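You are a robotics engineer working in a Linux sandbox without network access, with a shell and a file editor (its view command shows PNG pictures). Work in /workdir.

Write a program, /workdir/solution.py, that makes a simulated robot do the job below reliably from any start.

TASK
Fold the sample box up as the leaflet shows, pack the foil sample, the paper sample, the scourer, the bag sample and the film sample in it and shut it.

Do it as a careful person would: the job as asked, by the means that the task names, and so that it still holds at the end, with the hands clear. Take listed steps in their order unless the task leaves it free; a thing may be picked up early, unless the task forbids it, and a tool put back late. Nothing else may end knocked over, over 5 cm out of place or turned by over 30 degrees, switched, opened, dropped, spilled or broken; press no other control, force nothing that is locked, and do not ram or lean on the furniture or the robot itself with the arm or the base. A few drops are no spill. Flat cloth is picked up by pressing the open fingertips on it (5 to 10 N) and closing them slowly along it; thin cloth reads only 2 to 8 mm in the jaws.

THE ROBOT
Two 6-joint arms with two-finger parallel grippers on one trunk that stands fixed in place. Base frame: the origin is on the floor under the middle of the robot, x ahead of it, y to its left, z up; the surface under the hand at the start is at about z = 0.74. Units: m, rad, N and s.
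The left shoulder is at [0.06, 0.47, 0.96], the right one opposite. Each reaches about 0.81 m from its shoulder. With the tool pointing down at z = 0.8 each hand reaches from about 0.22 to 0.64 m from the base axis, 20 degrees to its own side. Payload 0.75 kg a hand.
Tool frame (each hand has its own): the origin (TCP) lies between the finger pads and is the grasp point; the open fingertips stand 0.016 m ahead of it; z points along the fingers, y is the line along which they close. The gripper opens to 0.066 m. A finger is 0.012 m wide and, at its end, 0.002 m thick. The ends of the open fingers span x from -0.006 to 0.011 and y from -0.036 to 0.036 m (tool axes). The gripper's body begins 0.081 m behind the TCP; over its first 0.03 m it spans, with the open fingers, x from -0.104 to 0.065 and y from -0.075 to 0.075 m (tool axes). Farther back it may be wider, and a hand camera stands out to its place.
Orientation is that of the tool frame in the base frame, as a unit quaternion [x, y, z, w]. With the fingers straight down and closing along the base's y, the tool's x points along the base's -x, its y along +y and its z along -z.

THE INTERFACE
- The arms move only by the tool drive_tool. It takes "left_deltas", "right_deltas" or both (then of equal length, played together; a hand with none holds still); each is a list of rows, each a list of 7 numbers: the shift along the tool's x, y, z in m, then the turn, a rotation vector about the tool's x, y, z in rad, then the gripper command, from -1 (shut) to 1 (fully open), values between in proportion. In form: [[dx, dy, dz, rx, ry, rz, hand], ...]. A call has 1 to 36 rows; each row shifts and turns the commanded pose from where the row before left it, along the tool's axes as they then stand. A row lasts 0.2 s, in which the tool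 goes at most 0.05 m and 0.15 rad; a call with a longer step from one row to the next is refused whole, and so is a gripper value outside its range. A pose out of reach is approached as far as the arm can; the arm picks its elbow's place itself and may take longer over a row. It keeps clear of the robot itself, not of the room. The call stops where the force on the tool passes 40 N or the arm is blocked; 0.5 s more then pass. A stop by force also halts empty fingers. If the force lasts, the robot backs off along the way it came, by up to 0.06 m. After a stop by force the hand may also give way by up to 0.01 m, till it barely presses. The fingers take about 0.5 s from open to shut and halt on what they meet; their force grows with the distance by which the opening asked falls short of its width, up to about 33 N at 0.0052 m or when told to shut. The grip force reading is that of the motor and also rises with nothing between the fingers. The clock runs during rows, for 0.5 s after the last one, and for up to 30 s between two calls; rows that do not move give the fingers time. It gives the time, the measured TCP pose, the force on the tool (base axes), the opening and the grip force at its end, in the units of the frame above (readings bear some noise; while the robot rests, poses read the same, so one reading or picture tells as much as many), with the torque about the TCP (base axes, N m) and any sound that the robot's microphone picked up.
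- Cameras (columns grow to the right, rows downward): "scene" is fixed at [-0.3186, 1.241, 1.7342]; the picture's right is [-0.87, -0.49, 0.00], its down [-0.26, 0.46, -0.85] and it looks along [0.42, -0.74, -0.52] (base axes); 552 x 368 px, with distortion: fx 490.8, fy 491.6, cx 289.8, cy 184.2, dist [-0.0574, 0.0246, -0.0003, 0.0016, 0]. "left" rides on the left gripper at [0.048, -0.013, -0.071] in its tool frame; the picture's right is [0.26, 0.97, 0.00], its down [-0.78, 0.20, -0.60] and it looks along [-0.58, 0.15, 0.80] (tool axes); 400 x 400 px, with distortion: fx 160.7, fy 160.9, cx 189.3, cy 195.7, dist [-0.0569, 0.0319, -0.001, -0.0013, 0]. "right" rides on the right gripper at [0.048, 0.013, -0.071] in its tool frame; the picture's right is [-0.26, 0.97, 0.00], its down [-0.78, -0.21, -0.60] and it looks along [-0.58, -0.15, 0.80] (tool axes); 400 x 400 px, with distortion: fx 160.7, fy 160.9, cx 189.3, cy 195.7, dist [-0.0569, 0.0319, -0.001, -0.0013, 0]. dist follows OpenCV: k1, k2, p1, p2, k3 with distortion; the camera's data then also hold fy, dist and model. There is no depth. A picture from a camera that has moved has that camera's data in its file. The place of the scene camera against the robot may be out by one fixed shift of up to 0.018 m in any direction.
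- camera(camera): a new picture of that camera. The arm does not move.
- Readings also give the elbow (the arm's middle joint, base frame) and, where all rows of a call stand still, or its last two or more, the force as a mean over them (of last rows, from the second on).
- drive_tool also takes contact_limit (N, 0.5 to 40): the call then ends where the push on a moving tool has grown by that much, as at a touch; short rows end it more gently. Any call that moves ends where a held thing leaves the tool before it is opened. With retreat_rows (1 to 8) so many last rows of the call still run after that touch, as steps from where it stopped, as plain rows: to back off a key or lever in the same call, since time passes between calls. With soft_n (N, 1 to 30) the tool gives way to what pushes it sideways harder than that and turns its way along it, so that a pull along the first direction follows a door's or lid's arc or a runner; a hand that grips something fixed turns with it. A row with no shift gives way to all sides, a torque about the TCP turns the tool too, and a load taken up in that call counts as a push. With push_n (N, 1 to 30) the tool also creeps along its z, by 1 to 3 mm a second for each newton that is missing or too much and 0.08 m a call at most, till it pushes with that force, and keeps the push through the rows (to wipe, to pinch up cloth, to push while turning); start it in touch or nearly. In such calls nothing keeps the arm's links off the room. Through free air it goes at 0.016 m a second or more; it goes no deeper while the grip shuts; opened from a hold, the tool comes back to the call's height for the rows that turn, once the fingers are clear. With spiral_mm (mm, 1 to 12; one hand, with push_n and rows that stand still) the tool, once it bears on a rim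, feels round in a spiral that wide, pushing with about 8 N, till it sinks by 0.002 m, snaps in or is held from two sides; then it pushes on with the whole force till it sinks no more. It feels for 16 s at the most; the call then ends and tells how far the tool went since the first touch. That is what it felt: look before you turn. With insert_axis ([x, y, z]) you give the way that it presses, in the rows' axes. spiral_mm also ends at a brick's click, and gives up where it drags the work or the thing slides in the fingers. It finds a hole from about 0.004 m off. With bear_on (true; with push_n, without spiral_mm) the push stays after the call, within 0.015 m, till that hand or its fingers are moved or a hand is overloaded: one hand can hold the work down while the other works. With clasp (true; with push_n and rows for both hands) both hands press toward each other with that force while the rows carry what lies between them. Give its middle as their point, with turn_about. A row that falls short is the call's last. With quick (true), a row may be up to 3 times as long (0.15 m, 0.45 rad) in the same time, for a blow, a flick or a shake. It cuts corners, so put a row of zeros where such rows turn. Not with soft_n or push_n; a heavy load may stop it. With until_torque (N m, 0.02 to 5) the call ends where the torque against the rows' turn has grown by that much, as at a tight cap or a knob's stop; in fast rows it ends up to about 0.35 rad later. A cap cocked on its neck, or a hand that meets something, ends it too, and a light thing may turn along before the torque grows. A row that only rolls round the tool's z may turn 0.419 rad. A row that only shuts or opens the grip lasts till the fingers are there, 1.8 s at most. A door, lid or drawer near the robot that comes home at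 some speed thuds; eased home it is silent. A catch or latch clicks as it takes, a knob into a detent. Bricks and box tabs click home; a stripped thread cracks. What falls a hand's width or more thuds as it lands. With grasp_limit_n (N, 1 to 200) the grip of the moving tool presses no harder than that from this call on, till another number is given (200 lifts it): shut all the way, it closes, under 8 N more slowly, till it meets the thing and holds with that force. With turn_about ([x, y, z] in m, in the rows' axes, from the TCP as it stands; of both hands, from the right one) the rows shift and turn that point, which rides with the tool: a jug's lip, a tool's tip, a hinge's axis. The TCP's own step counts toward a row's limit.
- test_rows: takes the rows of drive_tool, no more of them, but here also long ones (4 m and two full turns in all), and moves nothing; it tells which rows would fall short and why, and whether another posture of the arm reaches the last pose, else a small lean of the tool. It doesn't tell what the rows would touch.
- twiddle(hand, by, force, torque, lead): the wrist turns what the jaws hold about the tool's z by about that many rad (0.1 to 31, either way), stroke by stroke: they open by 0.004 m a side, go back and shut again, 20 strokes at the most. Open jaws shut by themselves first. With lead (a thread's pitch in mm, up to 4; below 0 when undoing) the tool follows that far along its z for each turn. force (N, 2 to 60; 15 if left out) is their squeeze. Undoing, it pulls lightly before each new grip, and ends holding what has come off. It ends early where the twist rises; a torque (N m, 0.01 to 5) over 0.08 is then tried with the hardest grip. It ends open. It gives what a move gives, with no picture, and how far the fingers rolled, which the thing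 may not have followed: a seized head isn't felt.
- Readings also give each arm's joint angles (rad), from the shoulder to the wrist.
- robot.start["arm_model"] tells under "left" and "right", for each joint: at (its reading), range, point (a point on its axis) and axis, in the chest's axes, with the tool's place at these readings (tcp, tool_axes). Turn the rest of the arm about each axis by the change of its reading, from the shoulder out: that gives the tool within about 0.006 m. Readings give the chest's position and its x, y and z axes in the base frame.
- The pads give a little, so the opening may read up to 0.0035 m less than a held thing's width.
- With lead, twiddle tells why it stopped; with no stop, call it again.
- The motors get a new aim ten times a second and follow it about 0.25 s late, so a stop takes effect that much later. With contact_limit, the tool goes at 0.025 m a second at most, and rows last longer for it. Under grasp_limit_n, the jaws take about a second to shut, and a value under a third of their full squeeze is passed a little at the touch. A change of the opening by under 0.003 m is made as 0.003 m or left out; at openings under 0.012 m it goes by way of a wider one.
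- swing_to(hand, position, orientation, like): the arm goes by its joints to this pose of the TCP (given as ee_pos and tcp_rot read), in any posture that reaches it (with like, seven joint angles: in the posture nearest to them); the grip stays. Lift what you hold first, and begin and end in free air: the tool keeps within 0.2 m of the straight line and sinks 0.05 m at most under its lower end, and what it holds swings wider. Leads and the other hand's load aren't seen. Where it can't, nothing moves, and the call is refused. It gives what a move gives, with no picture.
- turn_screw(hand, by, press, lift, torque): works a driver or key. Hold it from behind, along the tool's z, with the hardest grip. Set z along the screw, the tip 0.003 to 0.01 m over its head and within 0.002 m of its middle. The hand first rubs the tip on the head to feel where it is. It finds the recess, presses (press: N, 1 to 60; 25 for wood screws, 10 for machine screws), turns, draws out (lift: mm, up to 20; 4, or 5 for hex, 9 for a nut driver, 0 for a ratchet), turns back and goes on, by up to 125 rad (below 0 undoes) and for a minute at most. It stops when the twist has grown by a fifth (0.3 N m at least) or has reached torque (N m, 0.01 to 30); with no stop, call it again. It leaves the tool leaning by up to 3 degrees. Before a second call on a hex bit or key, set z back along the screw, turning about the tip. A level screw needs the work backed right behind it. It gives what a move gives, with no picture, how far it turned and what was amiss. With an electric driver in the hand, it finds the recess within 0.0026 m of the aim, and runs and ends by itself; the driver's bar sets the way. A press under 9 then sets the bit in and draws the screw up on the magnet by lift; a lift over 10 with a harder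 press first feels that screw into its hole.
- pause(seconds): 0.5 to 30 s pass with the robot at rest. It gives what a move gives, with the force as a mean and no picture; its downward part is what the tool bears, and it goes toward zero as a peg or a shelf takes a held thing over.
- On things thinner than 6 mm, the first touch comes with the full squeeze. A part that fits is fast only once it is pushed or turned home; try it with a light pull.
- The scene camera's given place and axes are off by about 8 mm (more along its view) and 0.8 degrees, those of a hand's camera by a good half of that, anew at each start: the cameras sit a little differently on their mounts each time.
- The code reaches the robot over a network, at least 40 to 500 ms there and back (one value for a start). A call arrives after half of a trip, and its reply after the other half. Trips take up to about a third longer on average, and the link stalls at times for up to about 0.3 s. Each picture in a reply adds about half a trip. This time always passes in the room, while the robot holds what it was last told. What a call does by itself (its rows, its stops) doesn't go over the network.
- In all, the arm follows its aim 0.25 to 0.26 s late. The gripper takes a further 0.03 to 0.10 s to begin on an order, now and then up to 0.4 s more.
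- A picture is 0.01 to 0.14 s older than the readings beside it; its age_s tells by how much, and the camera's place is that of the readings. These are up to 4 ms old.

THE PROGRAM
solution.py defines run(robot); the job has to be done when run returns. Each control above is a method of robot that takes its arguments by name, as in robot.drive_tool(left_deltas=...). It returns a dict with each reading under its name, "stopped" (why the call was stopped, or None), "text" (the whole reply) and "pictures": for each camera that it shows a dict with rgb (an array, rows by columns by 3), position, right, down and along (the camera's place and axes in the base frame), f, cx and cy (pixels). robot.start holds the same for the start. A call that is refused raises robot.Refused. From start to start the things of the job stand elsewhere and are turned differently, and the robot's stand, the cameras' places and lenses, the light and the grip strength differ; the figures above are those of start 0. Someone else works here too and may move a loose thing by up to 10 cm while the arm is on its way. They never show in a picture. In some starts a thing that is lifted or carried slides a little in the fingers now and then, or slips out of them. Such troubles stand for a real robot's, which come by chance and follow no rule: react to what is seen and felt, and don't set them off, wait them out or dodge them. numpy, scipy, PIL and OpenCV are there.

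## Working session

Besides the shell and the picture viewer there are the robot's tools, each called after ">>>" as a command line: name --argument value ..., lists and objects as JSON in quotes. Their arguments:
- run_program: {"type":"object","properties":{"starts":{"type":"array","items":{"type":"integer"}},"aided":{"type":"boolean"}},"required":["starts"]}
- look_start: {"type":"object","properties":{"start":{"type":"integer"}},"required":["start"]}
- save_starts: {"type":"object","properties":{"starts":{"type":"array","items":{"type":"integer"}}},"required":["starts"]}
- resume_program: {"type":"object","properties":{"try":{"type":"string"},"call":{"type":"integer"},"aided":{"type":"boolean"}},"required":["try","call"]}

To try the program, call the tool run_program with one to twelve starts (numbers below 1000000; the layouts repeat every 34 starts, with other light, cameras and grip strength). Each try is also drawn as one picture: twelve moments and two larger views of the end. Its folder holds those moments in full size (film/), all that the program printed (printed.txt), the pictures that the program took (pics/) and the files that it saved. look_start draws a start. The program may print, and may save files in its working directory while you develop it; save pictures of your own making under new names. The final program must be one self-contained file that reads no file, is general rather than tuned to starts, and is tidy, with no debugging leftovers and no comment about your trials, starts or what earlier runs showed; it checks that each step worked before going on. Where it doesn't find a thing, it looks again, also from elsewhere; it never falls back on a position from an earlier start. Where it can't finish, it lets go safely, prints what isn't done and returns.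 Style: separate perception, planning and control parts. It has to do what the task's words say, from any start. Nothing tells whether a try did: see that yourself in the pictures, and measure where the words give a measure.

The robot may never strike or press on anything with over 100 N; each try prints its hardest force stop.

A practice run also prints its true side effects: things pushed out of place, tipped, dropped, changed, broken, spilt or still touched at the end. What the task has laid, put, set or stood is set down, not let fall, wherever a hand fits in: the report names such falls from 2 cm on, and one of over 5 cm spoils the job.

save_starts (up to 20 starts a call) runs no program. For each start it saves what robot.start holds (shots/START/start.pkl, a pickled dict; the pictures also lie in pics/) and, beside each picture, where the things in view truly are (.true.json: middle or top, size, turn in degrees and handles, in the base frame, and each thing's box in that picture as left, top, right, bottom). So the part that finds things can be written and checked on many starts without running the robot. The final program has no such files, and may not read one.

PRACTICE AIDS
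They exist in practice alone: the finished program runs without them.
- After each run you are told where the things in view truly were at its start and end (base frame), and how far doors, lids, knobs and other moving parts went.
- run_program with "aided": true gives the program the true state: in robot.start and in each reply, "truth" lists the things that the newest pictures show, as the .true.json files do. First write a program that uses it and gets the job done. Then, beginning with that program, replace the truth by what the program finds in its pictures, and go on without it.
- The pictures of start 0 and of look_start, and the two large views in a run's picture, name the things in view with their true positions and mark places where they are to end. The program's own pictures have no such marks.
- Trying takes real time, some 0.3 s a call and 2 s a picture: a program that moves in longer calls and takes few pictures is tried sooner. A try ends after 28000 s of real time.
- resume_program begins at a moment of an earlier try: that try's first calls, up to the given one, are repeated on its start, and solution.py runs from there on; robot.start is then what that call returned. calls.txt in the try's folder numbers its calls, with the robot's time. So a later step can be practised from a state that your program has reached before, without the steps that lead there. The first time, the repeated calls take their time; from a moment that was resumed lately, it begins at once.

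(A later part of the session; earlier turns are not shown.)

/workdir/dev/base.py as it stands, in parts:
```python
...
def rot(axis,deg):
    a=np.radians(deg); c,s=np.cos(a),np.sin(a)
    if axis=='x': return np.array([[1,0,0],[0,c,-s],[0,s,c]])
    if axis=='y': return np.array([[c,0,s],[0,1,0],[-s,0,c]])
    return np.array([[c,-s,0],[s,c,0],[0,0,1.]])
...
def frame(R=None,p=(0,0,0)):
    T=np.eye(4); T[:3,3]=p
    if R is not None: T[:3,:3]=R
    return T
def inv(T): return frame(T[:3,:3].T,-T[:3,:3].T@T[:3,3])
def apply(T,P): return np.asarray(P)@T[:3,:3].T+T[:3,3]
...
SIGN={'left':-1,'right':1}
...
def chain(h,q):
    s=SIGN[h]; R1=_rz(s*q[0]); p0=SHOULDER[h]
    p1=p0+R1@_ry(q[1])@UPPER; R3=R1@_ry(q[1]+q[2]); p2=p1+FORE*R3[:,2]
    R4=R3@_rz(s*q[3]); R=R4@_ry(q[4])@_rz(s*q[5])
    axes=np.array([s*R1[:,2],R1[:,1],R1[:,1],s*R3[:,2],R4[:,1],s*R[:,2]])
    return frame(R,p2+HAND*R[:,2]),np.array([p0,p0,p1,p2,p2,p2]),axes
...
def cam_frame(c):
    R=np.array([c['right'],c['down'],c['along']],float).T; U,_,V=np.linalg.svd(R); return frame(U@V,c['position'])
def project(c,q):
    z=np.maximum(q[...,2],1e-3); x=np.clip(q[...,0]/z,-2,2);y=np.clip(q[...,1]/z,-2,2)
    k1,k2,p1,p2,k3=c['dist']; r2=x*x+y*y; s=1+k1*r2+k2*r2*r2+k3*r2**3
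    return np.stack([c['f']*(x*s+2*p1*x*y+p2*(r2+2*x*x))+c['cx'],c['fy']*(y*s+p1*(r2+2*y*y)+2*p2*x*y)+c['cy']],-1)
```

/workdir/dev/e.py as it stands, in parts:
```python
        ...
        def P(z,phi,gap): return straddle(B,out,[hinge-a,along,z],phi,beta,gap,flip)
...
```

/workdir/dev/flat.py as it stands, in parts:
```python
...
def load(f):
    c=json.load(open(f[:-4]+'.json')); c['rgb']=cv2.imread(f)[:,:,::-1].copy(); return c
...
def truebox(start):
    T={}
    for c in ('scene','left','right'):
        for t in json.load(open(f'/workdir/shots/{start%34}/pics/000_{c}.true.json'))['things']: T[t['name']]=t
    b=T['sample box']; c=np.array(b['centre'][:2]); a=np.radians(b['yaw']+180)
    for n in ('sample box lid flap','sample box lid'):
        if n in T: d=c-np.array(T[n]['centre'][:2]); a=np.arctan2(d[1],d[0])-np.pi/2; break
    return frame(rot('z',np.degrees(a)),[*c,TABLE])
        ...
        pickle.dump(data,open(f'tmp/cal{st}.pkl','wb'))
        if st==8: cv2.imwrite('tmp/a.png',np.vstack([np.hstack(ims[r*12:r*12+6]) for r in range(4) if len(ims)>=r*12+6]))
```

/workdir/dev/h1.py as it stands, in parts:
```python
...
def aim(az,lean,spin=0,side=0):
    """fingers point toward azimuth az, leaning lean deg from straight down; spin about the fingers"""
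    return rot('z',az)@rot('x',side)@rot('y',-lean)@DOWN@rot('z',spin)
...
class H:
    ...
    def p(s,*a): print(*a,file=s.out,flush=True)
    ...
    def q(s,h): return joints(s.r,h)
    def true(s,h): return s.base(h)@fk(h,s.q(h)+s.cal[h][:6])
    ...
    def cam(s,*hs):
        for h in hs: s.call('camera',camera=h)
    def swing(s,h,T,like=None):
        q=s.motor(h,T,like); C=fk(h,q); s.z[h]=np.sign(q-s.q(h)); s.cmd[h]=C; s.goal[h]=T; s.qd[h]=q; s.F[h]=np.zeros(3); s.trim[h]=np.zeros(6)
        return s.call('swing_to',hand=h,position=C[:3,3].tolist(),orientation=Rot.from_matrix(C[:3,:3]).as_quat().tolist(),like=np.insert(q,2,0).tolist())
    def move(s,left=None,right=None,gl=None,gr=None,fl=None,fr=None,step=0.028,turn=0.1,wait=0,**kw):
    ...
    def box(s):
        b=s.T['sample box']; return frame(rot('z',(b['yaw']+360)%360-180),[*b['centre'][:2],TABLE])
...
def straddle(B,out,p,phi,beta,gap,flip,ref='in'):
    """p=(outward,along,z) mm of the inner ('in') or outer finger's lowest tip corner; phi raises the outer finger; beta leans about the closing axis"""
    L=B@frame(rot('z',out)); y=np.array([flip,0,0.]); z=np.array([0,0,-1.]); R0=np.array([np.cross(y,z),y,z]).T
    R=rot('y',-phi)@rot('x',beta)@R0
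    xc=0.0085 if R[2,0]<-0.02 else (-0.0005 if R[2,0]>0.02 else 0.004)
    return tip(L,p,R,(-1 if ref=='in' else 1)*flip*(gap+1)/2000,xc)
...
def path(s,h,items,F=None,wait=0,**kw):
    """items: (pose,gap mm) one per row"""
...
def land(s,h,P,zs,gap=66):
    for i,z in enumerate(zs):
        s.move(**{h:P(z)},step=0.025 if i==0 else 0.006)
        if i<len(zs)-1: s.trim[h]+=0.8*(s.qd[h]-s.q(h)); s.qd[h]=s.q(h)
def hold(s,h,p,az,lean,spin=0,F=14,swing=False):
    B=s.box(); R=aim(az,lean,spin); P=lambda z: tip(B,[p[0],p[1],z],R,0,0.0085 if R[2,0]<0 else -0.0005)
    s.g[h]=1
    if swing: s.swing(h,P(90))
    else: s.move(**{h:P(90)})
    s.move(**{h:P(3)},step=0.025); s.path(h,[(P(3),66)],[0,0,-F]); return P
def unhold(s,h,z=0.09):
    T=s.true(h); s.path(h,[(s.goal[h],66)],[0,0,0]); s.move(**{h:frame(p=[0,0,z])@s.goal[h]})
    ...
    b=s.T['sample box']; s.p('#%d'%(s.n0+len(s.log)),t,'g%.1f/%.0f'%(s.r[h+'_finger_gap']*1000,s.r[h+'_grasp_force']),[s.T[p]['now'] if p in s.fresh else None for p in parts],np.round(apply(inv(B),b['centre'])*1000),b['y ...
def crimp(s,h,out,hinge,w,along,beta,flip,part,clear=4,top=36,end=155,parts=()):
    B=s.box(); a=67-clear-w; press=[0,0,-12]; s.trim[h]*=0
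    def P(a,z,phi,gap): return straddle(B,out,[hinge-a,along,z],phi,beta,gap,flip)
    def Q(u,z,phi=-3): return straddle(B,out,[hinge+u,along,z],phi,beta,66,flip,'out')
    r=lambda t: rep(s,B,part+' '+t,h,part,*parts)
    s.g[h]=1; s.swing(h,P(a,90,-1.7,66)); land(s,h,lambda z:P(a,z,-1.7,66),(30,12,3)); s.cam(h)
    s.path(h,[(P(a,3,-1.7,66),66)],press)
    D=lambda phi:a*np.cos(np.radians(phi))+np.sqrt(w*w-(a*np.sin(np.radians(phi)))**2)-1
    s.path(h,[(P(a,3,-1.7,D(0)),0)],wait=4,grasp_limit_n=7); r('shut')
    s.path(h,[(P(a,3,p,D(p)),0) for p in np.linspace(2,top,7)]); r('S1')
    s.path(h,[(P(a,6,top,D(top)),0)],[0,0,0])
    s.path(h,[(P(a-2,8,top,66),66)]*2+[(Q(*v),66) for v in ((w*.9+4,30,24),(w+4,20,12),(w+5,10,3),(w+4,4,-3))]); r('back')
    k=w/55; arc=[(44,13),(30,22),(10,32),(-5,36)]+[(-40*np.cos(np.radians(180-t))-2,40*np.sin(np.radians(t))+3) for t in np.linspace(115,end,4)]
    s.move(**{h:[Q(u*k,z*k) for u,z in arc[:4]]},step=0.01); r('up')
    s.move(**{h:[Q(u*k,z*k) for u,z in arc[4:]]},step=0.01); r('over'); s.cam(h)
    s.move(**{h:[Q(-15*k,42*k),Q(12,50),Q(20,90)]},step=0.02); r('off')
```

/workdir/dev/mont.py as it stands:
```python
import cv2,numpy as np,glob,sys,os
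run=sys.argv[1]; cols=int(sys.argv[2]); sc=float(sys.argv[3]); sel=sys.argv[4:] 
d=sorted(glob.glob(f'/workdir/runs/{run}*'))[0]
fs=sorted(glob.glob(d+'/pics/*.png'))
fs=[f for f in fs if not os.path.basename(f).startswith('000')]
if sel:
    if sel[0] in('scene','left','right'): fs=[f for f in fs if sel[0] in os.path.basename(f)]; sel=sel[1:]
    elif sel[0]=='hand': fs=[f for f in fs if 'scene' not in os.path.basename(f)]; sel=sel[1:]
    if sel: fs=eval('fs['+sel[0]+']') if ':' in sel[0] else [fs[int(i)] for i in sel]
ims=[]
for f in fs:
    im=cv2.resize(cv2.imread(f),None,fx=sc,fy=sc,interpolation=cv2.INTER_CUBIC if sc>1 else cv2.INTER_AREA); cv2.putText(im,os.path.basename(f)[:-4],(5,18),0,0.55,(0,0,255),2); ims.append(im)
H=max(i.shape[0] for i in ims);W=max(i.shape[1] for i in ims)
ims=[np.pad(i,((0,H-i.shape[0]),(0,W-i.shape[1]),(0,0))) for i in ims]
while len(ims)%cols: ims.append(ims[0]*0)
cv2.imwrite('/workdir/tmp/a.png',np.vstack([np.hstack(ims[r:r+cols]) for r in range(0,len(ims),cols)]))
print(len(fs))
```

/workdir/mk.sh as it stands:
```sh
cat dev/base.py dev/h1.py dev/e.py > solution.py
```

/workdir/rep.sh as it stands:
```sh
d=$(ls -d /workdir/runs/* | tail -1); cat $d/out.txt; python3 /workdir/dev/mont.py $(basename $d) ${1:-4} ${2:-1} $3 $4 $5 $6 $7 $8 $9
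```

```bash
cd /workdir; cat dev/flat.py; cat dev/rect.py | head -40; cat > tmp/lay.py <<'E'
import sys,json,pickle; sys.path.insert(0,'dev')
from base import *
HALF=np.array([(43,203.9),(46,206.9),(72,206.9),(75,204.7),(104,203.5),(106.8,145.2),(152.7,145.6),(162,126.4),(164.4,85.3),(164.3,-85),(162,-127.4),(152.6,-147.1),(109.8,-146.7),(103.5,-149.7),(120.2,-156),(132.7,-168.6),(144.5,-187.1),(152,-203.1),(152,-288.4),(105.2,-307.9),(100,-316.3),(88.1,-360.9)])/1000
OUT=np.vstack([HALF,HALF[::-1]*[-1,1]])
ims=[]
S=220
for n in range(34):
    st=pickle.load(open(f'shots/{n}/start.pkl','rb')); c=st['pictures']['scene']; C=inv(cam_frame(c))
    X,Y=np.meshgrid(np.arange(0.85,0.05,-1/S),np.arange(0.6,-0.7,-1/S),indexing='ij')
    uv=project(c,apply(C,np.dstack([X,Y,X*0+0.74]))).astype(np.float32)
    im=cv2.remap(c['rgb'],uv[...,0],uv[...,1],cv2.INTER_LINEAR)[...,::-1].copy()
    px=lambda P:np.round(np.c_[(0.6-P[:,1])*S,(0.85-P[:,0])*S]).astype(np.int32)
    T={t['name']:t for t in json.load(open(f'shots/{n}/pics/000_scene.true.json'))['things']}
    for k in ('left','right'):
        for t in json.load(open(f'shots/{n}/pics/000_{k}.true.json'))['things']: T.setdefault(t['name'],t)
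    b=T['sample box']; R=rot('z',b['yaw']+180)[:2,:2]
    cv2.polylines(im,[px(OUT@R.T+b['centre'][:2])],True,(0,0,255),1)
    cv2.polylines(im,[px(OUT+[0.395,b['centre'][1]])],True,(255,255,0),1)
    for k in ('foil sample','paper sample','scourer','bag sample','film sample'):
        if k in T:
            t=T[k]; R=rot('z',t['yaw'])[:2,:2]; cv2.polylines(im,[px(np.array([[1,1],[1,-1],[-1,-1],[-1,1]])*t['size'][:2]/2@R.T+t['centre'][:2])],True,(0,255,255),1)
    cv2.putText(im,str(n),(3,15),0,0.5,(255,255,255),2); ims.append(im)
    print(n,b['centre'][:2],(b['yaw']+360)%360-180,end=' | ')
ims+= [ims[0]*0]*2
cv2.imwrite('tmp/a.png',np.vstack([np.hstack(ims[r:r+6]) for r in range(0,36,6)]))
E
python3 tmp/lay.py
```

```text
import sys; sys.path.insert(0,'/workdir/dev')
from base import *
import json,glob
def load(f):
    c=json.load(open(f[:-4]+'.json')); c['rgb']=cv2.imread(f)[:,:,::-1].copy(); return c
HALF=np.array([(43,204),(46,207),(72,207),(75,204),(105,204),(107,145),(153,145),(163,126),(164,86),(164,-86),(163,-126),(153,-145),(111,-145),(105,-150),(120,-155),(133,-168),(145,-187),(152,-203),(152,-290),(104,-310),(101,-316),(88,-363)],float)
def outline(half=HALF): return np.vstack([half,half[::-1]*[-1,1]])/1000
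def samples(poly,ds=0.006):
    P=[];N=[];I=[]
    for i,(a,b) in enumerate(zip(poly,np.roll(poly,-1,0))):
        L=np.linalg.norm(b-a); n=int(L/ds); 
        for k in range(n):
            P.append(a+(b-a)*(k+.5)/n); d=(b-a)/L; N.append([-d[1],d[0]]); I.append((i,(k+.5)/n))
    return np.array(P),np.array(N),np.array(I)
def feats(rgb):
    f=cv2.GaussianBlur(rgb.astype(np.float32),(0,0),0.7); s=f.sum(2)+15
    return (f[...,0]-f[...,1])/s, s/3
def fit(c,C,poly=None,ranges=(30,20,12,8,5,4,3,3),z=0.0025):
    """C: camera in box frame"""
    P,N,I=samples(outline() if poly is None else poly); P=np.c_[P,0*P[:,0]+z]; N=np.c_[N,0*N[:,0]]
    a,lum=feats(c['rgb']); C0=C.copy()
    for rg in ranges:
        Ci=inv(C); q=apply(Ci,P); uv=project(c,q); t=project(c,apply(Ci,P+0.001*np.c_[N[:,1],-N[:,0],0*N[:,0]]))-uv
        n=np.c_[-t[:,1],t[:,0]]; n/=np.linalg.norm(n,axis=1)[:,None]+1e-9
        n*=np.sign(((project(c,apply(Ci,P+0.001*N))-uv)*n).sum(1))[:,None]
        s=np.arange(-rg-3,rg+3.1,0.5); xy=uv[:,None]+s[None,:,None]*n[:,None]
        A=map_coordinates(a,[xy[...,1],xy[...,0]],order=1,cval=np.nan); L=map_coordinates(lum,[xy[...,1],xy[...,0]],order=1,cval=0)
        A[L<55]=np.nan
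        inn=A[:,:-12];out=A[:,12:]; g=A[:,4:-8]-A[:,8:-4]
        g=np.where((inn>0.03)&(out<-0.01)&np.isfinite(g),g,0)
        sc=g*np.exp(-0.5*(s[6:-6]/rg/1.5)**2)
        k=sc.argmax(1); ok=(sc.max(1)>0.02)&(q[:,2]>0.03)&(k>0)&(k<sc.shape[1]-1)
        i=np.where(ok)[0]; k=k[i]
        w=np.stack([g[i,np.clip(k+j,0,g.shape[1]-1)] for j in range(-2,3)],1); d=s[6:-6][k]+0.5*(w*np.arange(-2,3)).sum(1)/w.sum(1)
        if len(i)<12: return C0,None
        tgt=uv[i]+d[:,None]*n[i]
        for it in range(4):
            res=lambda C:((project(c,apply(inv(C),P[i]))-tgt)*n[i]).sum(1)
            r0=res(C); J=np.stack([(res(C@frame(expm(e[:3]),e[3:]))-r0)/1e-4 for e in np.eye(6)*1e-4],1)
            W=1/(1+(r0/max(0.7,rg/4))**2)/max(1,rg/3)**2
            D=inv(C0)@C; x=np.r_[logm(D[:3,:3]),D[:3,3]]; pr=np.diag(1/np.array([.1,.1,.1,.015,.015,.015])**2)*(4 if rg>5 else 0.2)
            H=J.T@(J*W[:,None]); e=-np.linalg.solve(H+pr,J.T@(W*r0)+pr@x); C=C@frame(expm(e[:3]),e[3:])
    r0=res(C)
    return C,dict(n=len(i),rms=np.sqrt(np.mean(np.minimum(r0**2,4))),H=H,uv=tgt,I=I[i],r=r0,P=P[i],nrm=n[i])
def draw(c,C,info=None,poly=None):
    im=cv2.resize(c['rgb'],None,fx=2,fy=2,interpolation=cv2.INTER_CUBIC); P=samples(outline() if poly is None else poly,0.002)[0]; q=apply(inv(C),np.c_[P,0*P[:,0]+.0025])
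    for p in project(c,q[q[:,2]>0.02]): cv2.circle(im,(int(p[0]*2+1),int(p[1]*2+1)),1,(255,0,0),-1)
    return im[:,:,::-1]
def mount(h):
    s=-SIGN[h]; return cam_frame(dict(right=[.2563*s,.9666,0],down=[-.7763,.2052*s,-.596],along=[-.576,.1528*s,.803],position=[.0477,-.0126*s,-.0712]))
def truebox(start):
    T={}
    for c in ('scene','left','right'):
        for t in json.load(open(f'/workdir/shots/{start%34}/pics/000_{c}.true.json'))['things']: T[t['name']]=t
    b=T['sample box']; c=np.array(b['centre'][:2]); a=np.radians(b['yaw']+180)
    for n in ('sample box lid flap','sample box lid'):
        if n in T: d=c-np.array(T[n]['centre'][:2]); a=np.arctan2(d[1],d[0])-np.pi/2; break
    return frame(rot('z',np.degrees(a)),[*c,TABLE])
if __name__=='__main__':
    for st in (8,5):
        B=truebox(st); data=[]; ims=[]
        for f in sorted(glob.glob(f'runs/005_start{st}/pics/*.png')):
            if 'scene' in f: continue
            h='left' if 'left' in f else 'right'
            c=load(f); C0=inv(B)@cam_frame(c); C,info=fit(c,C0)
            if info is None: continue
            T0=B@C0@inv(mount(h)); T=B@C@inv(mount(h)); q=ik(h,T0)
            sd=np.sqrt(np.diag(np.linalg.inv(info['H'])))
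            if st==8: print(f[-13:-4],info['n'],'%.2f'%info['rms'],'dp',np.round((T-T0)[:3,3]*1000,1),'w',np.round(np.degrees(logm(T[:3,:3]@T0[:3,:3].T)),1),'dq',np.round(np.degrees(ik(h,T,q)-q),1) if q is not None and ik(h,T,q) is not None else None,'sd %.1f'%(sd[3:].max()*1000))
            data.append((h,f,c,C0,C,info)); ims.append(cv2.resize(draw(c,C),(300,300),interpolation=cv2.INTER_AREA))
        pickle.dump(data,open(f'tmp/cal{st}.pkl','wb'))
        if st==8: cv2.imwrite('tmp/a.png',np.vstack([np.hstack(ims[r*12:r*12+6]) for r in range(4) if len(ims)>=r*12+6]))
import cv2,numpy as np,json,pickle,sys
from scipy.spatial.transform import Rotation as Rot
def load(f):
    c=json.load(open(f[:-4]+'.json')); c['rgb']=cv2.imread(f)[:,:,::-1].copy(); return c
def project(c,P,R=None,t=None):
    if R is None: R=np.array([c['right'],c['down'],c['along']]).T; t=np.array(c['position'])
    q=(P-t)@R; z=np.maximum(q[...,2],1e-3); x=q[...,0]/z;y=q[...,1]/z
    k1,k2,p1,p2,k3=c['dist']; r2=x*x+y*y; s=1+k1*r2+k2*r2*r2
    return np.stack([c['f']*(x*s+2*p1*x*y+p2*(r2+2*x*x))+c['cx'],c['fy']*(y*s+p1*(r2+2*y*y)+2*p2*x*y)+c['cy']],-1)
def ortho(c,box,R=None,t=None,res=0.0005,z=0.743,xr=(-0.2,0.2),yr=(-0.39,0.24)):
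    X,Y=np.meshgrid(np.arange(xr[1],xr[0],-res),np.arange(yr[1],yr[0],-res),indexing='ij')
    a=np.radians(box[2]); P=np.stack([box[0]+np.cos(a)*X-np.sin(a)*Y,box[1]+np.sin(a)*X+np.cos(a)*Y,0*X+z],-1)
    uv=project(c,P,R,t).astype(np.float32)
    return cv2.remap(c['rgb'],uv[...,0],uv[...,1],cv2.INTER_CUBIC)
if __name__=='__main__':
    out=[]
    for f in ('runs/004_start8/pics/004_right.png','runs/004_start8/pics/011_right.png','runs/003_start8/pics/017_left.png','runs/003_start8/pics/000_left.png'):
        c=load(f); o=ortho(c,(0.435,0.021,0.7))
        def px(x,y): return (int((0.24-y)/0.0005),int((0.2-x)/0.0005))
        for y in (.089,.1443,.151,-.089,-.144,-.312): cv2.line(o,px(-.109,y),px(.109,y),(255,0,0),1)
        for x in (-.109,.109): cv2.line(o,px(x,-.089),px(x,.089),(255,0,0),1)
        out.append(cv2.resize(o,None,fx=0.7,fy=0.7,interpolation=cv2.INTER_AREA))
    cv2.imwrite('tmp/a.png',np.vstack([np.hstack(out[:2]),np.hstack(out[2:])])[:,:,::-1])
0 [0.411, 0.006] 24.0 | 1 [0.373, 0.047] 14.0 | 2 [0.392, 0.086] -17.0 | 3 [0.34, -0.067] -8.0 | 4 [0.425, 0.038] 10.0 | 5 [0.42, 0.037] -8.0 | 6 [0.42, -0.022] -9.0 | 7 [0.383, 0.061] -13.0 | 8 [0.435, 0.021] 1.0 | 9 [0.411, 0.014] -30.0 | 10 [0.441, 0.032] 4.0 | 11 [0.398, 0.075] -5.0 | 12 [0.381, 0.021] -2.0 | 13 [0.394, 0.005] -29.0 | 14 [0.349, -0.032] 19.0 | 15 [0.39, -0.017] 8.0 | 16 [0.402, 0.037] -10.0 | 17 [0.409, 0.051] 3.0 | 18 [0.4, 0.028] 8.0 | 19 [0.33, 0.053] -7.0 | 20 [0.405, 0.01] -3.0 | 21 [0.377, 0.08] -12.0 | 22 [0.37, 0.008] -2.0 | 23 [0.456, 0.043] -17.0 | 24 [0.418, 0.033] -34.0 | 25 [0.354, -0.045] 4.0 | 26 [0.401, 0.017] -1.0 | 27 [0.424, -0.045] -5.0 | 28 [0.464, 0.006] 6.0 | 29 [0.396, 0.052] -19.0 | 30 [0.402, 0.035] 2.0 | 31 [0.391, 0.066] 14.0 | 32 [0.448, 0.053] -5.0 | 33 [0.447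, 0.021] 7.0 | 
```

View /workdir/tmp/a.png

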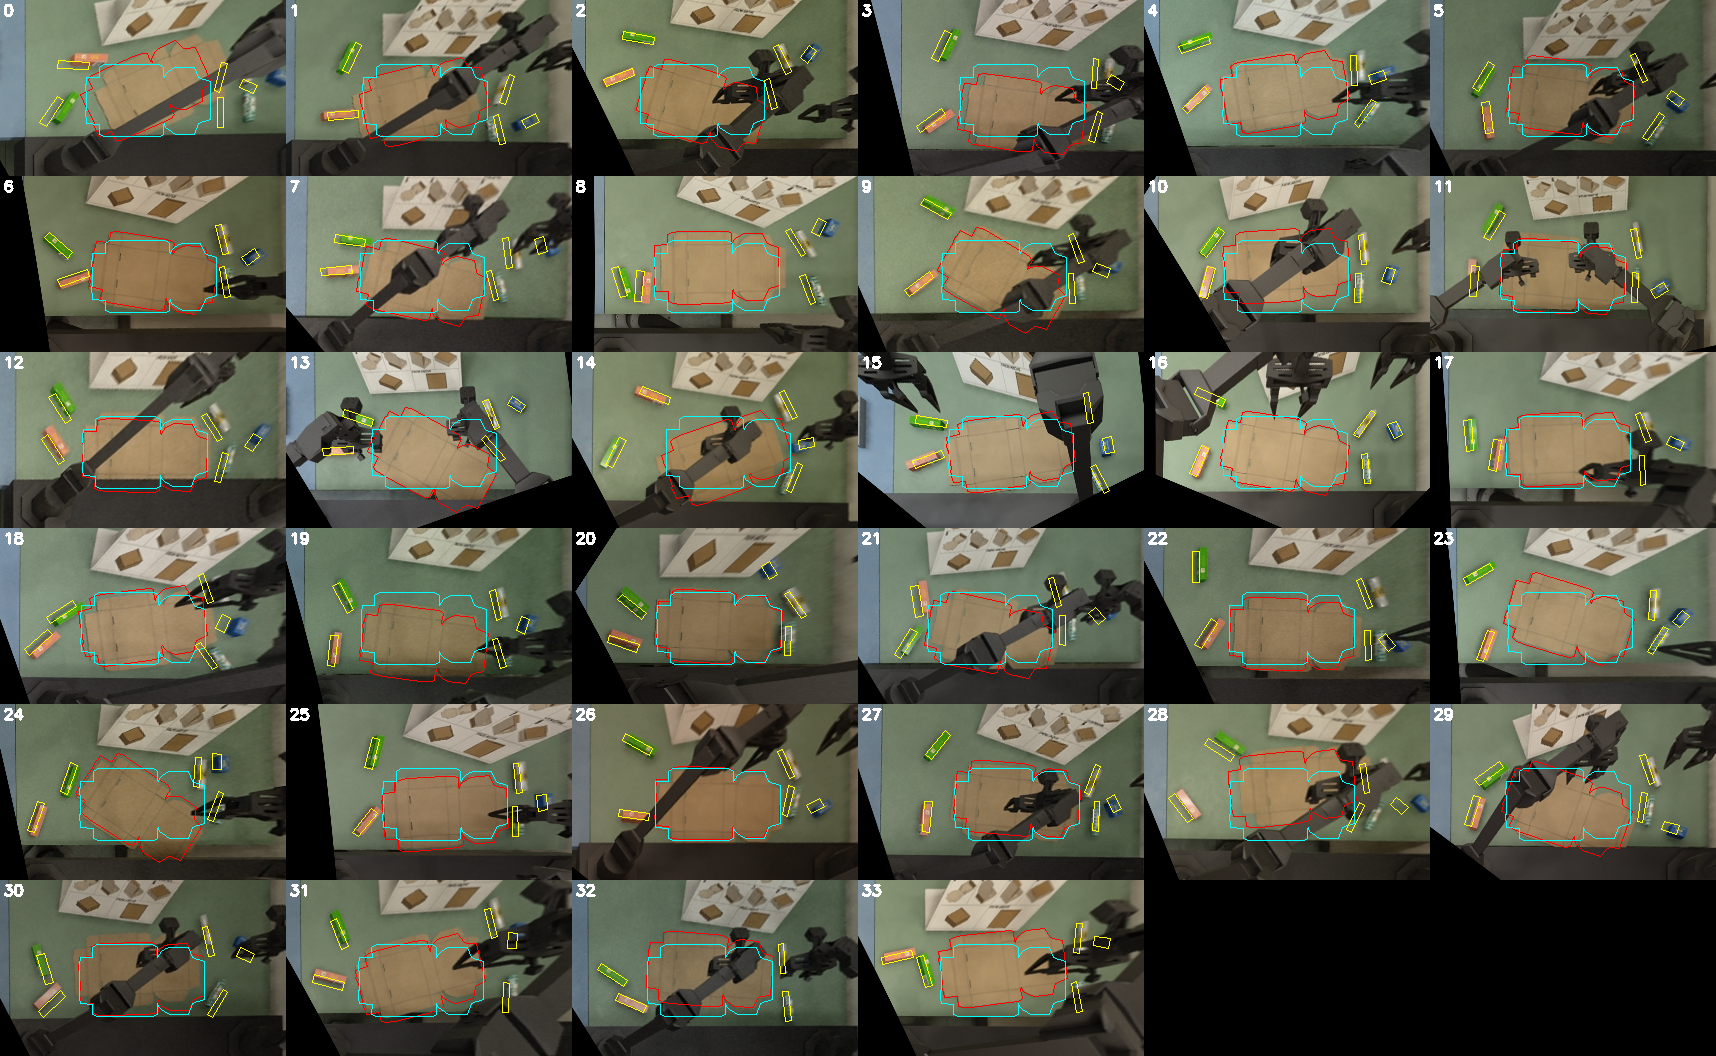

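```bash
cd /workdir; python3 - <<'E'
s=open('dev/h1.py').read()
i=s.index('def crimp(')
s=s[:i]+'''def spheres(T,gap,h=None,q=None):
    L=[]
    for k in (1,-1):
        y=gap/2
        L+=[(4,k*(y+2),11,5.5),(4,k*(y+4),0,8),(3,k*(y+7),-14,12),(3,k*(y+10),-30,17)]+[(x,k*(y+12),z,17) for x in (-10,14) for z in (-48,-66)]
    L+=[(x,y,-88,16) for x in (-12,12) for y in np.linspace(-62,62,7)]
    L+=[(55,0,-82,24),(33,0,-90,20),(-70,0,-108,28),(-95,0,-120,30),(-45,0,-100,22),(-12,0,-125,36),(-12,0,-160,36),(0,0,-200,40)]
    L=np.array(L)/1000; P=apply(T,L[:,:3]); r=L[:,3]
    if q is not None:
        J=chain(h,q)[1]; P=np.vstack([P]+[J[3]+(J[2]-J[3])*t for t in np.linspace(.1,1,8)]); r=np.r_[r,[0.036]*8]
    return P,r
def apart(s):
    (P,r),(Q,t)=[spheres(s.true(h),s.r[h+'_finger_gap']*1000,h,s.q(h)) for h in SIGN]
    return (np.linalg.norm(P[:,None]-Q,axis=2)-r[:,None]-t).min()*1000
def rep(s,B,t,h,*parts):
    b=s.T['sample box']; s.p('#%d'%(s.n0+len(s.log)),t,'g%.1f/%.0f'%(s.r[h+'_finger_gap']*1000,s.r[h+'_grasp_force']),[s.T[p]['now'] if p in s.fresh else None for p in parts],np.round(apply(inv(B),b['centre'])*1000),b['yaw'],b['tilt'],'ap%.0f'%apart(s),'tip',np.round(apply(inv(B)@s.true(h),[0.004,0,.016])*1000),*[l for l in s.r['text'].split('\\n') if 'sound' in l or 'heard' in l])
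PARK={'left':frame(aim(-30,10,0),[0.36,0.33,0.98]),'right':frame(aim(30,10,0),[0.36,-0.33,0.98])}
def park(s,h): s.swing(h,PARK[h])
def lift(s,h,out,hinge,w,along,beta,flip,part,phi0=-2.3,lim=7,press=13,clear=3.7,top=30,tries=3,swing=True):
    for t in range(tries):
        B=s.box(); a=67-clear-w; s.trim[h]*=0
        def P(z,phi,gap=62): return straddle(B,out,[hinge-a,along,z],phi,beta,gap,flip)
        def Q(u,z,phi=-3): return straddle(B,out,[hinge+u,along,z],phi,beta,66,flip,'out')
        s.g[h]=1
        if t==0 and swing: s.swing(h,P(90,phi0,66))
        land(s,h,lambda z:P(z,phi0,66),(22,11,3))
        s.path(h,[(P(3,phi0,66),66)],[0,0,-press])
        s.path(h,[(P(3,phi0),0)],wait=4,grasp_limit_n=lim)
        for ps in ((-1,0),(1,2),(3.5,5),(7,10,13,17,21,25,top)):
            s.path(h,[(P(3,p),0) for p in ps])
            if s.r[h+'_finger_gap']<0.054: break
        ok=s.r[h+'_finger_gap']>0.054; rep(s,B,part+' lift',h,part)
        if ok:
            s.path(h,[(P(6,top),0)],[0,0,0]); s.path(h,[(P(9,top,66),66)]*2+[(Q(w+6,z,p),66) for z,p in ((36,24),(34,15),(32,6),(40,-2),(55,-2))])
            rep(s,B,part+' set',h,part); return True
        s.path(h,[(P(4,-2,66),66),(P(20,-2,66),66),(P(45,-2,66),66)],[0,0,0])
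    raise Exception('no lift')
def push(s,h,out,hinge,w,along,beta,flip,part,end=152,rho=0.75):
    B=s.box()
    def Q(u,z,phi=-3): return straddle(B,out,[hinge+u,along,z],phi,beta,66,flip,'out')
    r=lambda t: rep(s,B,part+' '+t,h,part)
    land(s,h,lambda z:Q(w+6,z),(30,5)); r('down')
    k=w/55; arc=[(44,13),(30,22),(10,32),(-5,36)]+[(40*np.cos(np.radians(t))-2,40*np.sin(np.radians(t))+3) for t in np.linspace(115,end,4)]
    for u,z in arc: s.move(**{h:Q(u*k,z*k)},step=0.01); r('arc')
    s.cam('scene')
    s.move(**{h:[Q(-15*k,42*k),Q(12,50),Q(20,90)]},step=0.02); r('off')
'''
open('dev/h1.py','w').write(s)
E
cat > dev/e.py <<'E'
def exp(s):
    s.cam("scene"); hold(s,"left",(0,20),-90,15,0,F=10,swing=True); s.move(left=frame(p=[-0.045,0.0,0])@s.goal["left"],step=0.01); s.goal["left"]=s.true("left"); s.qd["left"]=s.q("left"); unhold(s,"left")
    a=('left',0,109,55.4,50,-12,1,'left side')
    lift(s,*a)
    hold(s,'right',(-55,-50),80,25,0,F=12,swing=True)
    push(s,*a)
    unhold(s,'right'); park(s,'right')
    a=('left',180,109,55.4,-50,12,-1,'right side')
    lift(s,*a)
    hold(s,'right',(55,-50),70,25,0,F=12,swing=True)
    push(s,*a)
    unhold(s,'right'); park(s,'right'); s.cam('scene','left'); rep(s,s.box(),'end','left','left side','right side')
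E
sh mk.sh
```

```text
(no output)
```

>>> run_program --starts '[8]' --aided true

```text
start 8: the program crashed; ended at 48 s after 33 calls; force stops 0; side effects: none; picture: runs/022_start8/film.png
truly, at the start (base frame, m): sample box middle [0.435, 0.021, 0.741], turned -179.0 degrees; foil sample middle [0.352, 0.297, 0.751], turned -5.0 degrees; sample box inside top [0.435, 0.019, 0.743], turned -179.0 degrees; paper sample middle [0.37, 0.386, 0.751], turned -163.0 degrees; scourer middle [0.618, -0.522, 0.751], turned 153.0 degrees; bag sample middle [0.338, -0.469, 0.753], turned 20.0 degrees; film sample middle [0.549, -0.414, 0.753], turned 32.0 degrees; sample box lid flap middle [0.439, -0.315, 0.741], turned to 0.0 degrees (shut 90.0, open 0.0); sample box lid middle [0.437, -0.208, 0.741], turned to 0.0 degrees (shut 90.0, open 0.0); sample box left lid wing middle [0.563, -0.21, 0.741], turned to 0.0 degrees (shut 90.0, open 0.0); sample box right lid wing middle [0.311, -0.213, 0.741], turned to 0.0 degrees (shut 90.0, open 0.0); sample box right side middle [0.298, 0.019, 0.741], turned to 0.0 degrees (shut 90.0, open 0.0); sample box right front ear middle [0.297, 0.134, 0.741], turned to -0.0 degrees (shut 90.0, open 0.0); sample box back wall middle [0.436, -0.096, 0.741], turned to -0.0 degrees (shut 90.0, open 0.0); sample box front wall middle [0.433, 0.137, 0.741], turned to -0.0 degrees (shut 90.0, open 0.0); sample box right back ear middle [0.3, -0.096, 0.741], turned to 0.0 degrees (shut 90.0, open 0.0)
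truly, at the end (base frame, m): sample box middle [0.389, 0.038, 0.742], turned -174.0 degrees; foil sample middle [0.352, 0.297, 0.751], turned -5.0 degrees; sample box inside top [0.39, 0.037, 0.743], turned -174.0 degrees; paper sample middle [0.37, 0.386, 0.751], turned -163.0 degrees; scourer middle [0.618, -0.522, 0.751], turned 153.0 degrees; bag sample middle [0.338, -0.469, 0.753], turned 20.0 degrees; film sample middle [0.549, -0.414, 0.753], turned 32.0 degrees; sample box left side middle [0.525, 0.052, 0.742], turned to 0.0 degrees (shut 90.0, open 0.0); sample box left front ear middle [0.514, 0.166, 0.742], turned to 0.0 degrees (shut 90.0, open 0.0); sample box left back ear middle [0.537, -0.063, 0.742], turned to 0.0 degrees (shut 90.0, open 0.0); sample box front wall middle [0.378, 0.155, 0.741], turned to -0.0 degrees (shut 90.0, open 0.0); sample box wall top middle [0.375, 0.185, 0.741], turned to 0.0 degrees (shut 90.0, open 0.0); sample box inner wall middle [0.372, 0.215, 0.742], turned to 0.0 degrees (shut 90.0, open 0.0); sample box back wall middle [0.401, -0.078, 0.742], turned to 0.0 degrees (shut 90.0, open 0.0); sample box lid flap middle [0.423, -0.295, 0.742], turned to 0.0 degrees (shut 90.0, open 0.0); sample box left lid wing middle [0.538, -0.18, 0.742], turned to 0.0 degrees (shut 90.0, open 0.0)
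truly, parts that move: sample box lid flap turns from 90 (shut) to 0 (open) degrees: 0 at the start, 0 to 0 on the way, 0 at the end; sample box lid turns from 90 (shut) to 0 (open) degrees: 0 at the start, 0 to 0 on the way, 0 at the end; sample box left lid wing turns from 90 (shut) to 0 (open) degrees: 0 at the start, 0 to 0 on the way, 0 at the end; sample box right lid wing turns from 90 (shut) to 0 (open) degrees: 0 at the start, 0 to 0 on the way, 0 at the end; sample box right side turns from 90 (shut) to 0 (open) degrees: 0 at the start, 0 to 0 on the way, 0 at the end; sample box right front ear turns from 90 (shut) to 0 (open) degrees: -0 at the start, -0 to -0 on the way, 0 at the end; sample box back wall turns from 90 (shut) to 0 (open) degrees: -0 at the start, -0 to -0 on the way, 0 at the end; sample box front wall turns from 90 (shut) to 0 (open) degrees: -0 at the start, -0 to -0 on the way, -0 at the end
Traceback (most recent call last):
  File "solution.py", line 156, in run
    try: exp(s)
         ~~~^^^
  File "solution.py", line 247, in exp
    lift(s,*a)
    ~~~~^^^^^^
  File "solution.py", line 234, in lift
    raise Exception('no lift')
Exception: no lift
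```

```bash
cd /workdir; sh rep.sh 3 1
```

```text
#15 left side lift g40.5/1 [0.5] [2. 5. 1.] -177.0 0 ap297 tip [130.  52.   5.]
#25 left side lift g32.4/0 [0.0] [1. 3. 2.] -176.0 0 ap293 tip [122.  52.  12.]
#32 left side lift g45.9/2 [0.0] [2. 6. 2.] -175.0 0 ap304 tip [129.  51.   3.]
1
```

```bash
cd /workdir; cat tmp/t.py; python3 tmp/t.py 022_start8 left 'range(6,33)'
```

```text
exec(open('/workdir/dev/base.py').read()); exec(open('/workdir/dev/h1.py').read())
import sys
run=sys.argv[1]; h=sys.argv[2]; ns=eval(sys.argv[3])
L=pickle.load(open(f'runs/{run}/log.pkl','rb')); x=CAL8[h]; S=frame(p=SHOULDER[h]); Bs=S@frame(expm(x[12:15]),x[15:18])@inv(S)
for name,k,r,st,n in L:
    if 'time' not in r or n not in ns: continue
    T=Bs@fk(h,joints(r,h)+x[:6]); g=r[h+'_finger_gap']/2+.0005
    b=st[7]['sample box']; B=frame(rot('z',(b['yaw']+360)%360-180),[*b['centre'][:2],TABLE])
    P=[min((apply(inv(B)@T,[a,b*g,.016])*1000 for a in (-.0005,.0085)),key=lambda p:p[2]) for b in (1,-1)]
    print(n,np.round(P[0],1),np.round(P[1],1),'gap %.1f gf %.1f'%(r[h+'_finger_gap']*1000,r[h+'_grasp_force']),np.round(r[h+'_ft_force']),'err',np.round((T-st[2][h])[:3,3]*1000,1),len(k.get(h+'_deltas',[])))
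6 [28.5 19.2  4.1] [-38.3  22.    2.9] gap 65.9 gf 0.2 [ 5. -4. -5.] err [-0.8 -0.3  0.2] 1
7 [29.1 20.1 91.4] [-37.7  23.1  90.1] gap 65.9 gf 0.1 [ -2.   1. -10.] err [-0.3  0.6 -2.6] 5
8 [164.6  52.9  77.3] [97.8 52.8 80.7] gap 65.9 gf 0.0 [-29.  19.  -0.] err [-3.4  2.4 -9.8] 0
9 [167.3  49.1  19.2] [100.5  49.3  22.1] gap 65.9 gf 0.1 [ 6. -5.  5.] err [-0.6 -0.8  0. ] 4
10 [167.7  50.4   5.5] [100.9  50.4   8.4] gap 65.9 gf 0.0 [-0. -1.  5.] err [-0.3  0.3 -2.7] 3
11 [168.3  50.8  -0.7] [101.5  50.9   1.8] gap 65.9 gf 0.0 [ 6. -6.  6.] err [ 0.2  0.9 -1.1] 3
12 [167.9  50.6   0.1] [101.   50.6   1.6] gap 65.9 gf 0.1 [ 24. -21.  16.] err [-0.5  1.2 -0.9] 1
13 [165.9  49.4   2.1] [107.1  51.1   2.6] gap 57.8 gf 6.8 [ 24. -19.   3.] err [1.3 6.1 0.4] 5
14 [163.6  49.9   3.3] [107.1  51.4   2.3] gap 55.6 gf 0.6 [ 20. -14.   5.] err [ 0.4  6.4 -0.4] 2
15 [148.8  51.2   5. ] [107.4  51.9   3.1] gap 40.5 gf 1.0 [ 18. -15.   7.] err [-2.8  5.6 -0.3] 2
16 [169.1  43.9  43.7] [102.6  44.9  45.9] gap 65.6 gf 0.0 [-3.  2. -8.] err [-1.4  1.7  1. ] 3
17 [166.9  50.4  21.2] [100.3  50.7  23.7] gap 65.6 gf 0.1 [ 27. -19.  -6.] err [-1.1  0.5  1.8] 2
18 [167.1  50.6   3.8] [100.6  50.2   6.8] gap 65.6 gf 0.0 [-24.  16.   4.] err [-0.6  0.3 -4.4] 3
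19 [167.   50.5   0.2] [100.5  50.3   3.1] gap 65.6 gf 0.0 [-13.  10.   6.] err [-0.8  0.4 -0. ] 3
20 [167.4  50.9   0. ] [100.9  50.7   1.9] gap 65.6 gf 0.0 [ 13. -14.  17.] err [-0.6  0.5 -0.8] 1
21 [165.1  51.9   0.8] [103.9  52.4   1.8] gap 60.2 gf 5.4 [ 24. -19.   6.] err [ 0.3  3.7 -0.6] 5
22 [163.9  52.    3.4] [104.7  52.8   2.4] gap 58.3 gf 4.8 [ 20. -15.   3.] err [ 0.2  4.9 -0.3] 2
23 [164.2  52.7   4.9] [105.   53.4   2.2] gap 58.3 gf 4.8 [ 21. -16.   5.] err [ 0.6  5.6 -0.7] 2
24 [163.5  52.1   8.1] [104.5  52.9   2.7] gap 58.3 gf 4.6 [ 23. -18.   4.] err [ 0.3  5.1 -0.5] 2
25 [135.7  53.8  19.6] [106.3  53.    3.8] gap 32.4 gf 0.0 [10. -9.  1.] err [-5.9  5.4 -6.9] 7
26 [177.   47.4  41. ] [110.2  48.4  43.4] gap 65.9 gf 0.1 [-4.  2. -9.] err [ 1.2 -0.  -1.6] 6
27 [168.7  50.6  16.6] [101.9  50.4  19.5] gap 65.9 gf 0.1 [ 29. -18.  -6.] err [ 0.8  0.6 -2.6] 2
28 [166.6  50.6   7.6] [99.8 50.7 10.3] gap 65.9 gf 0.0 [-2.  2.  5.] err [-1.4  0.5 -0.7] 3
29 [167.7  47.2   1.8] [100.9  47.4   4.4] gap 65.9 gf 0.0 [-15.  11.   6.] err [-0.1 -2.6  1.5] 3
30 [169.   49.5  -0.2] [102.1  49.7   1.4] gap 65.9 gf 0.0 [-3. -2. 14.] err [ 0.7 -0.7 -1.1] 1
31 [164.8  49.    1.5] [104.4  50.    2.3] gap 59.4 gf 4.8 [ 21. -16.   3.] err [-0.5  3.1  0. ] 5
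32 [151.5  49.    2.7] [104.6  50.    2.2] gap 45.9 gf 1.7 [ 15. -13.   7.] err [-3.8  4.4 -0.7] 2
```

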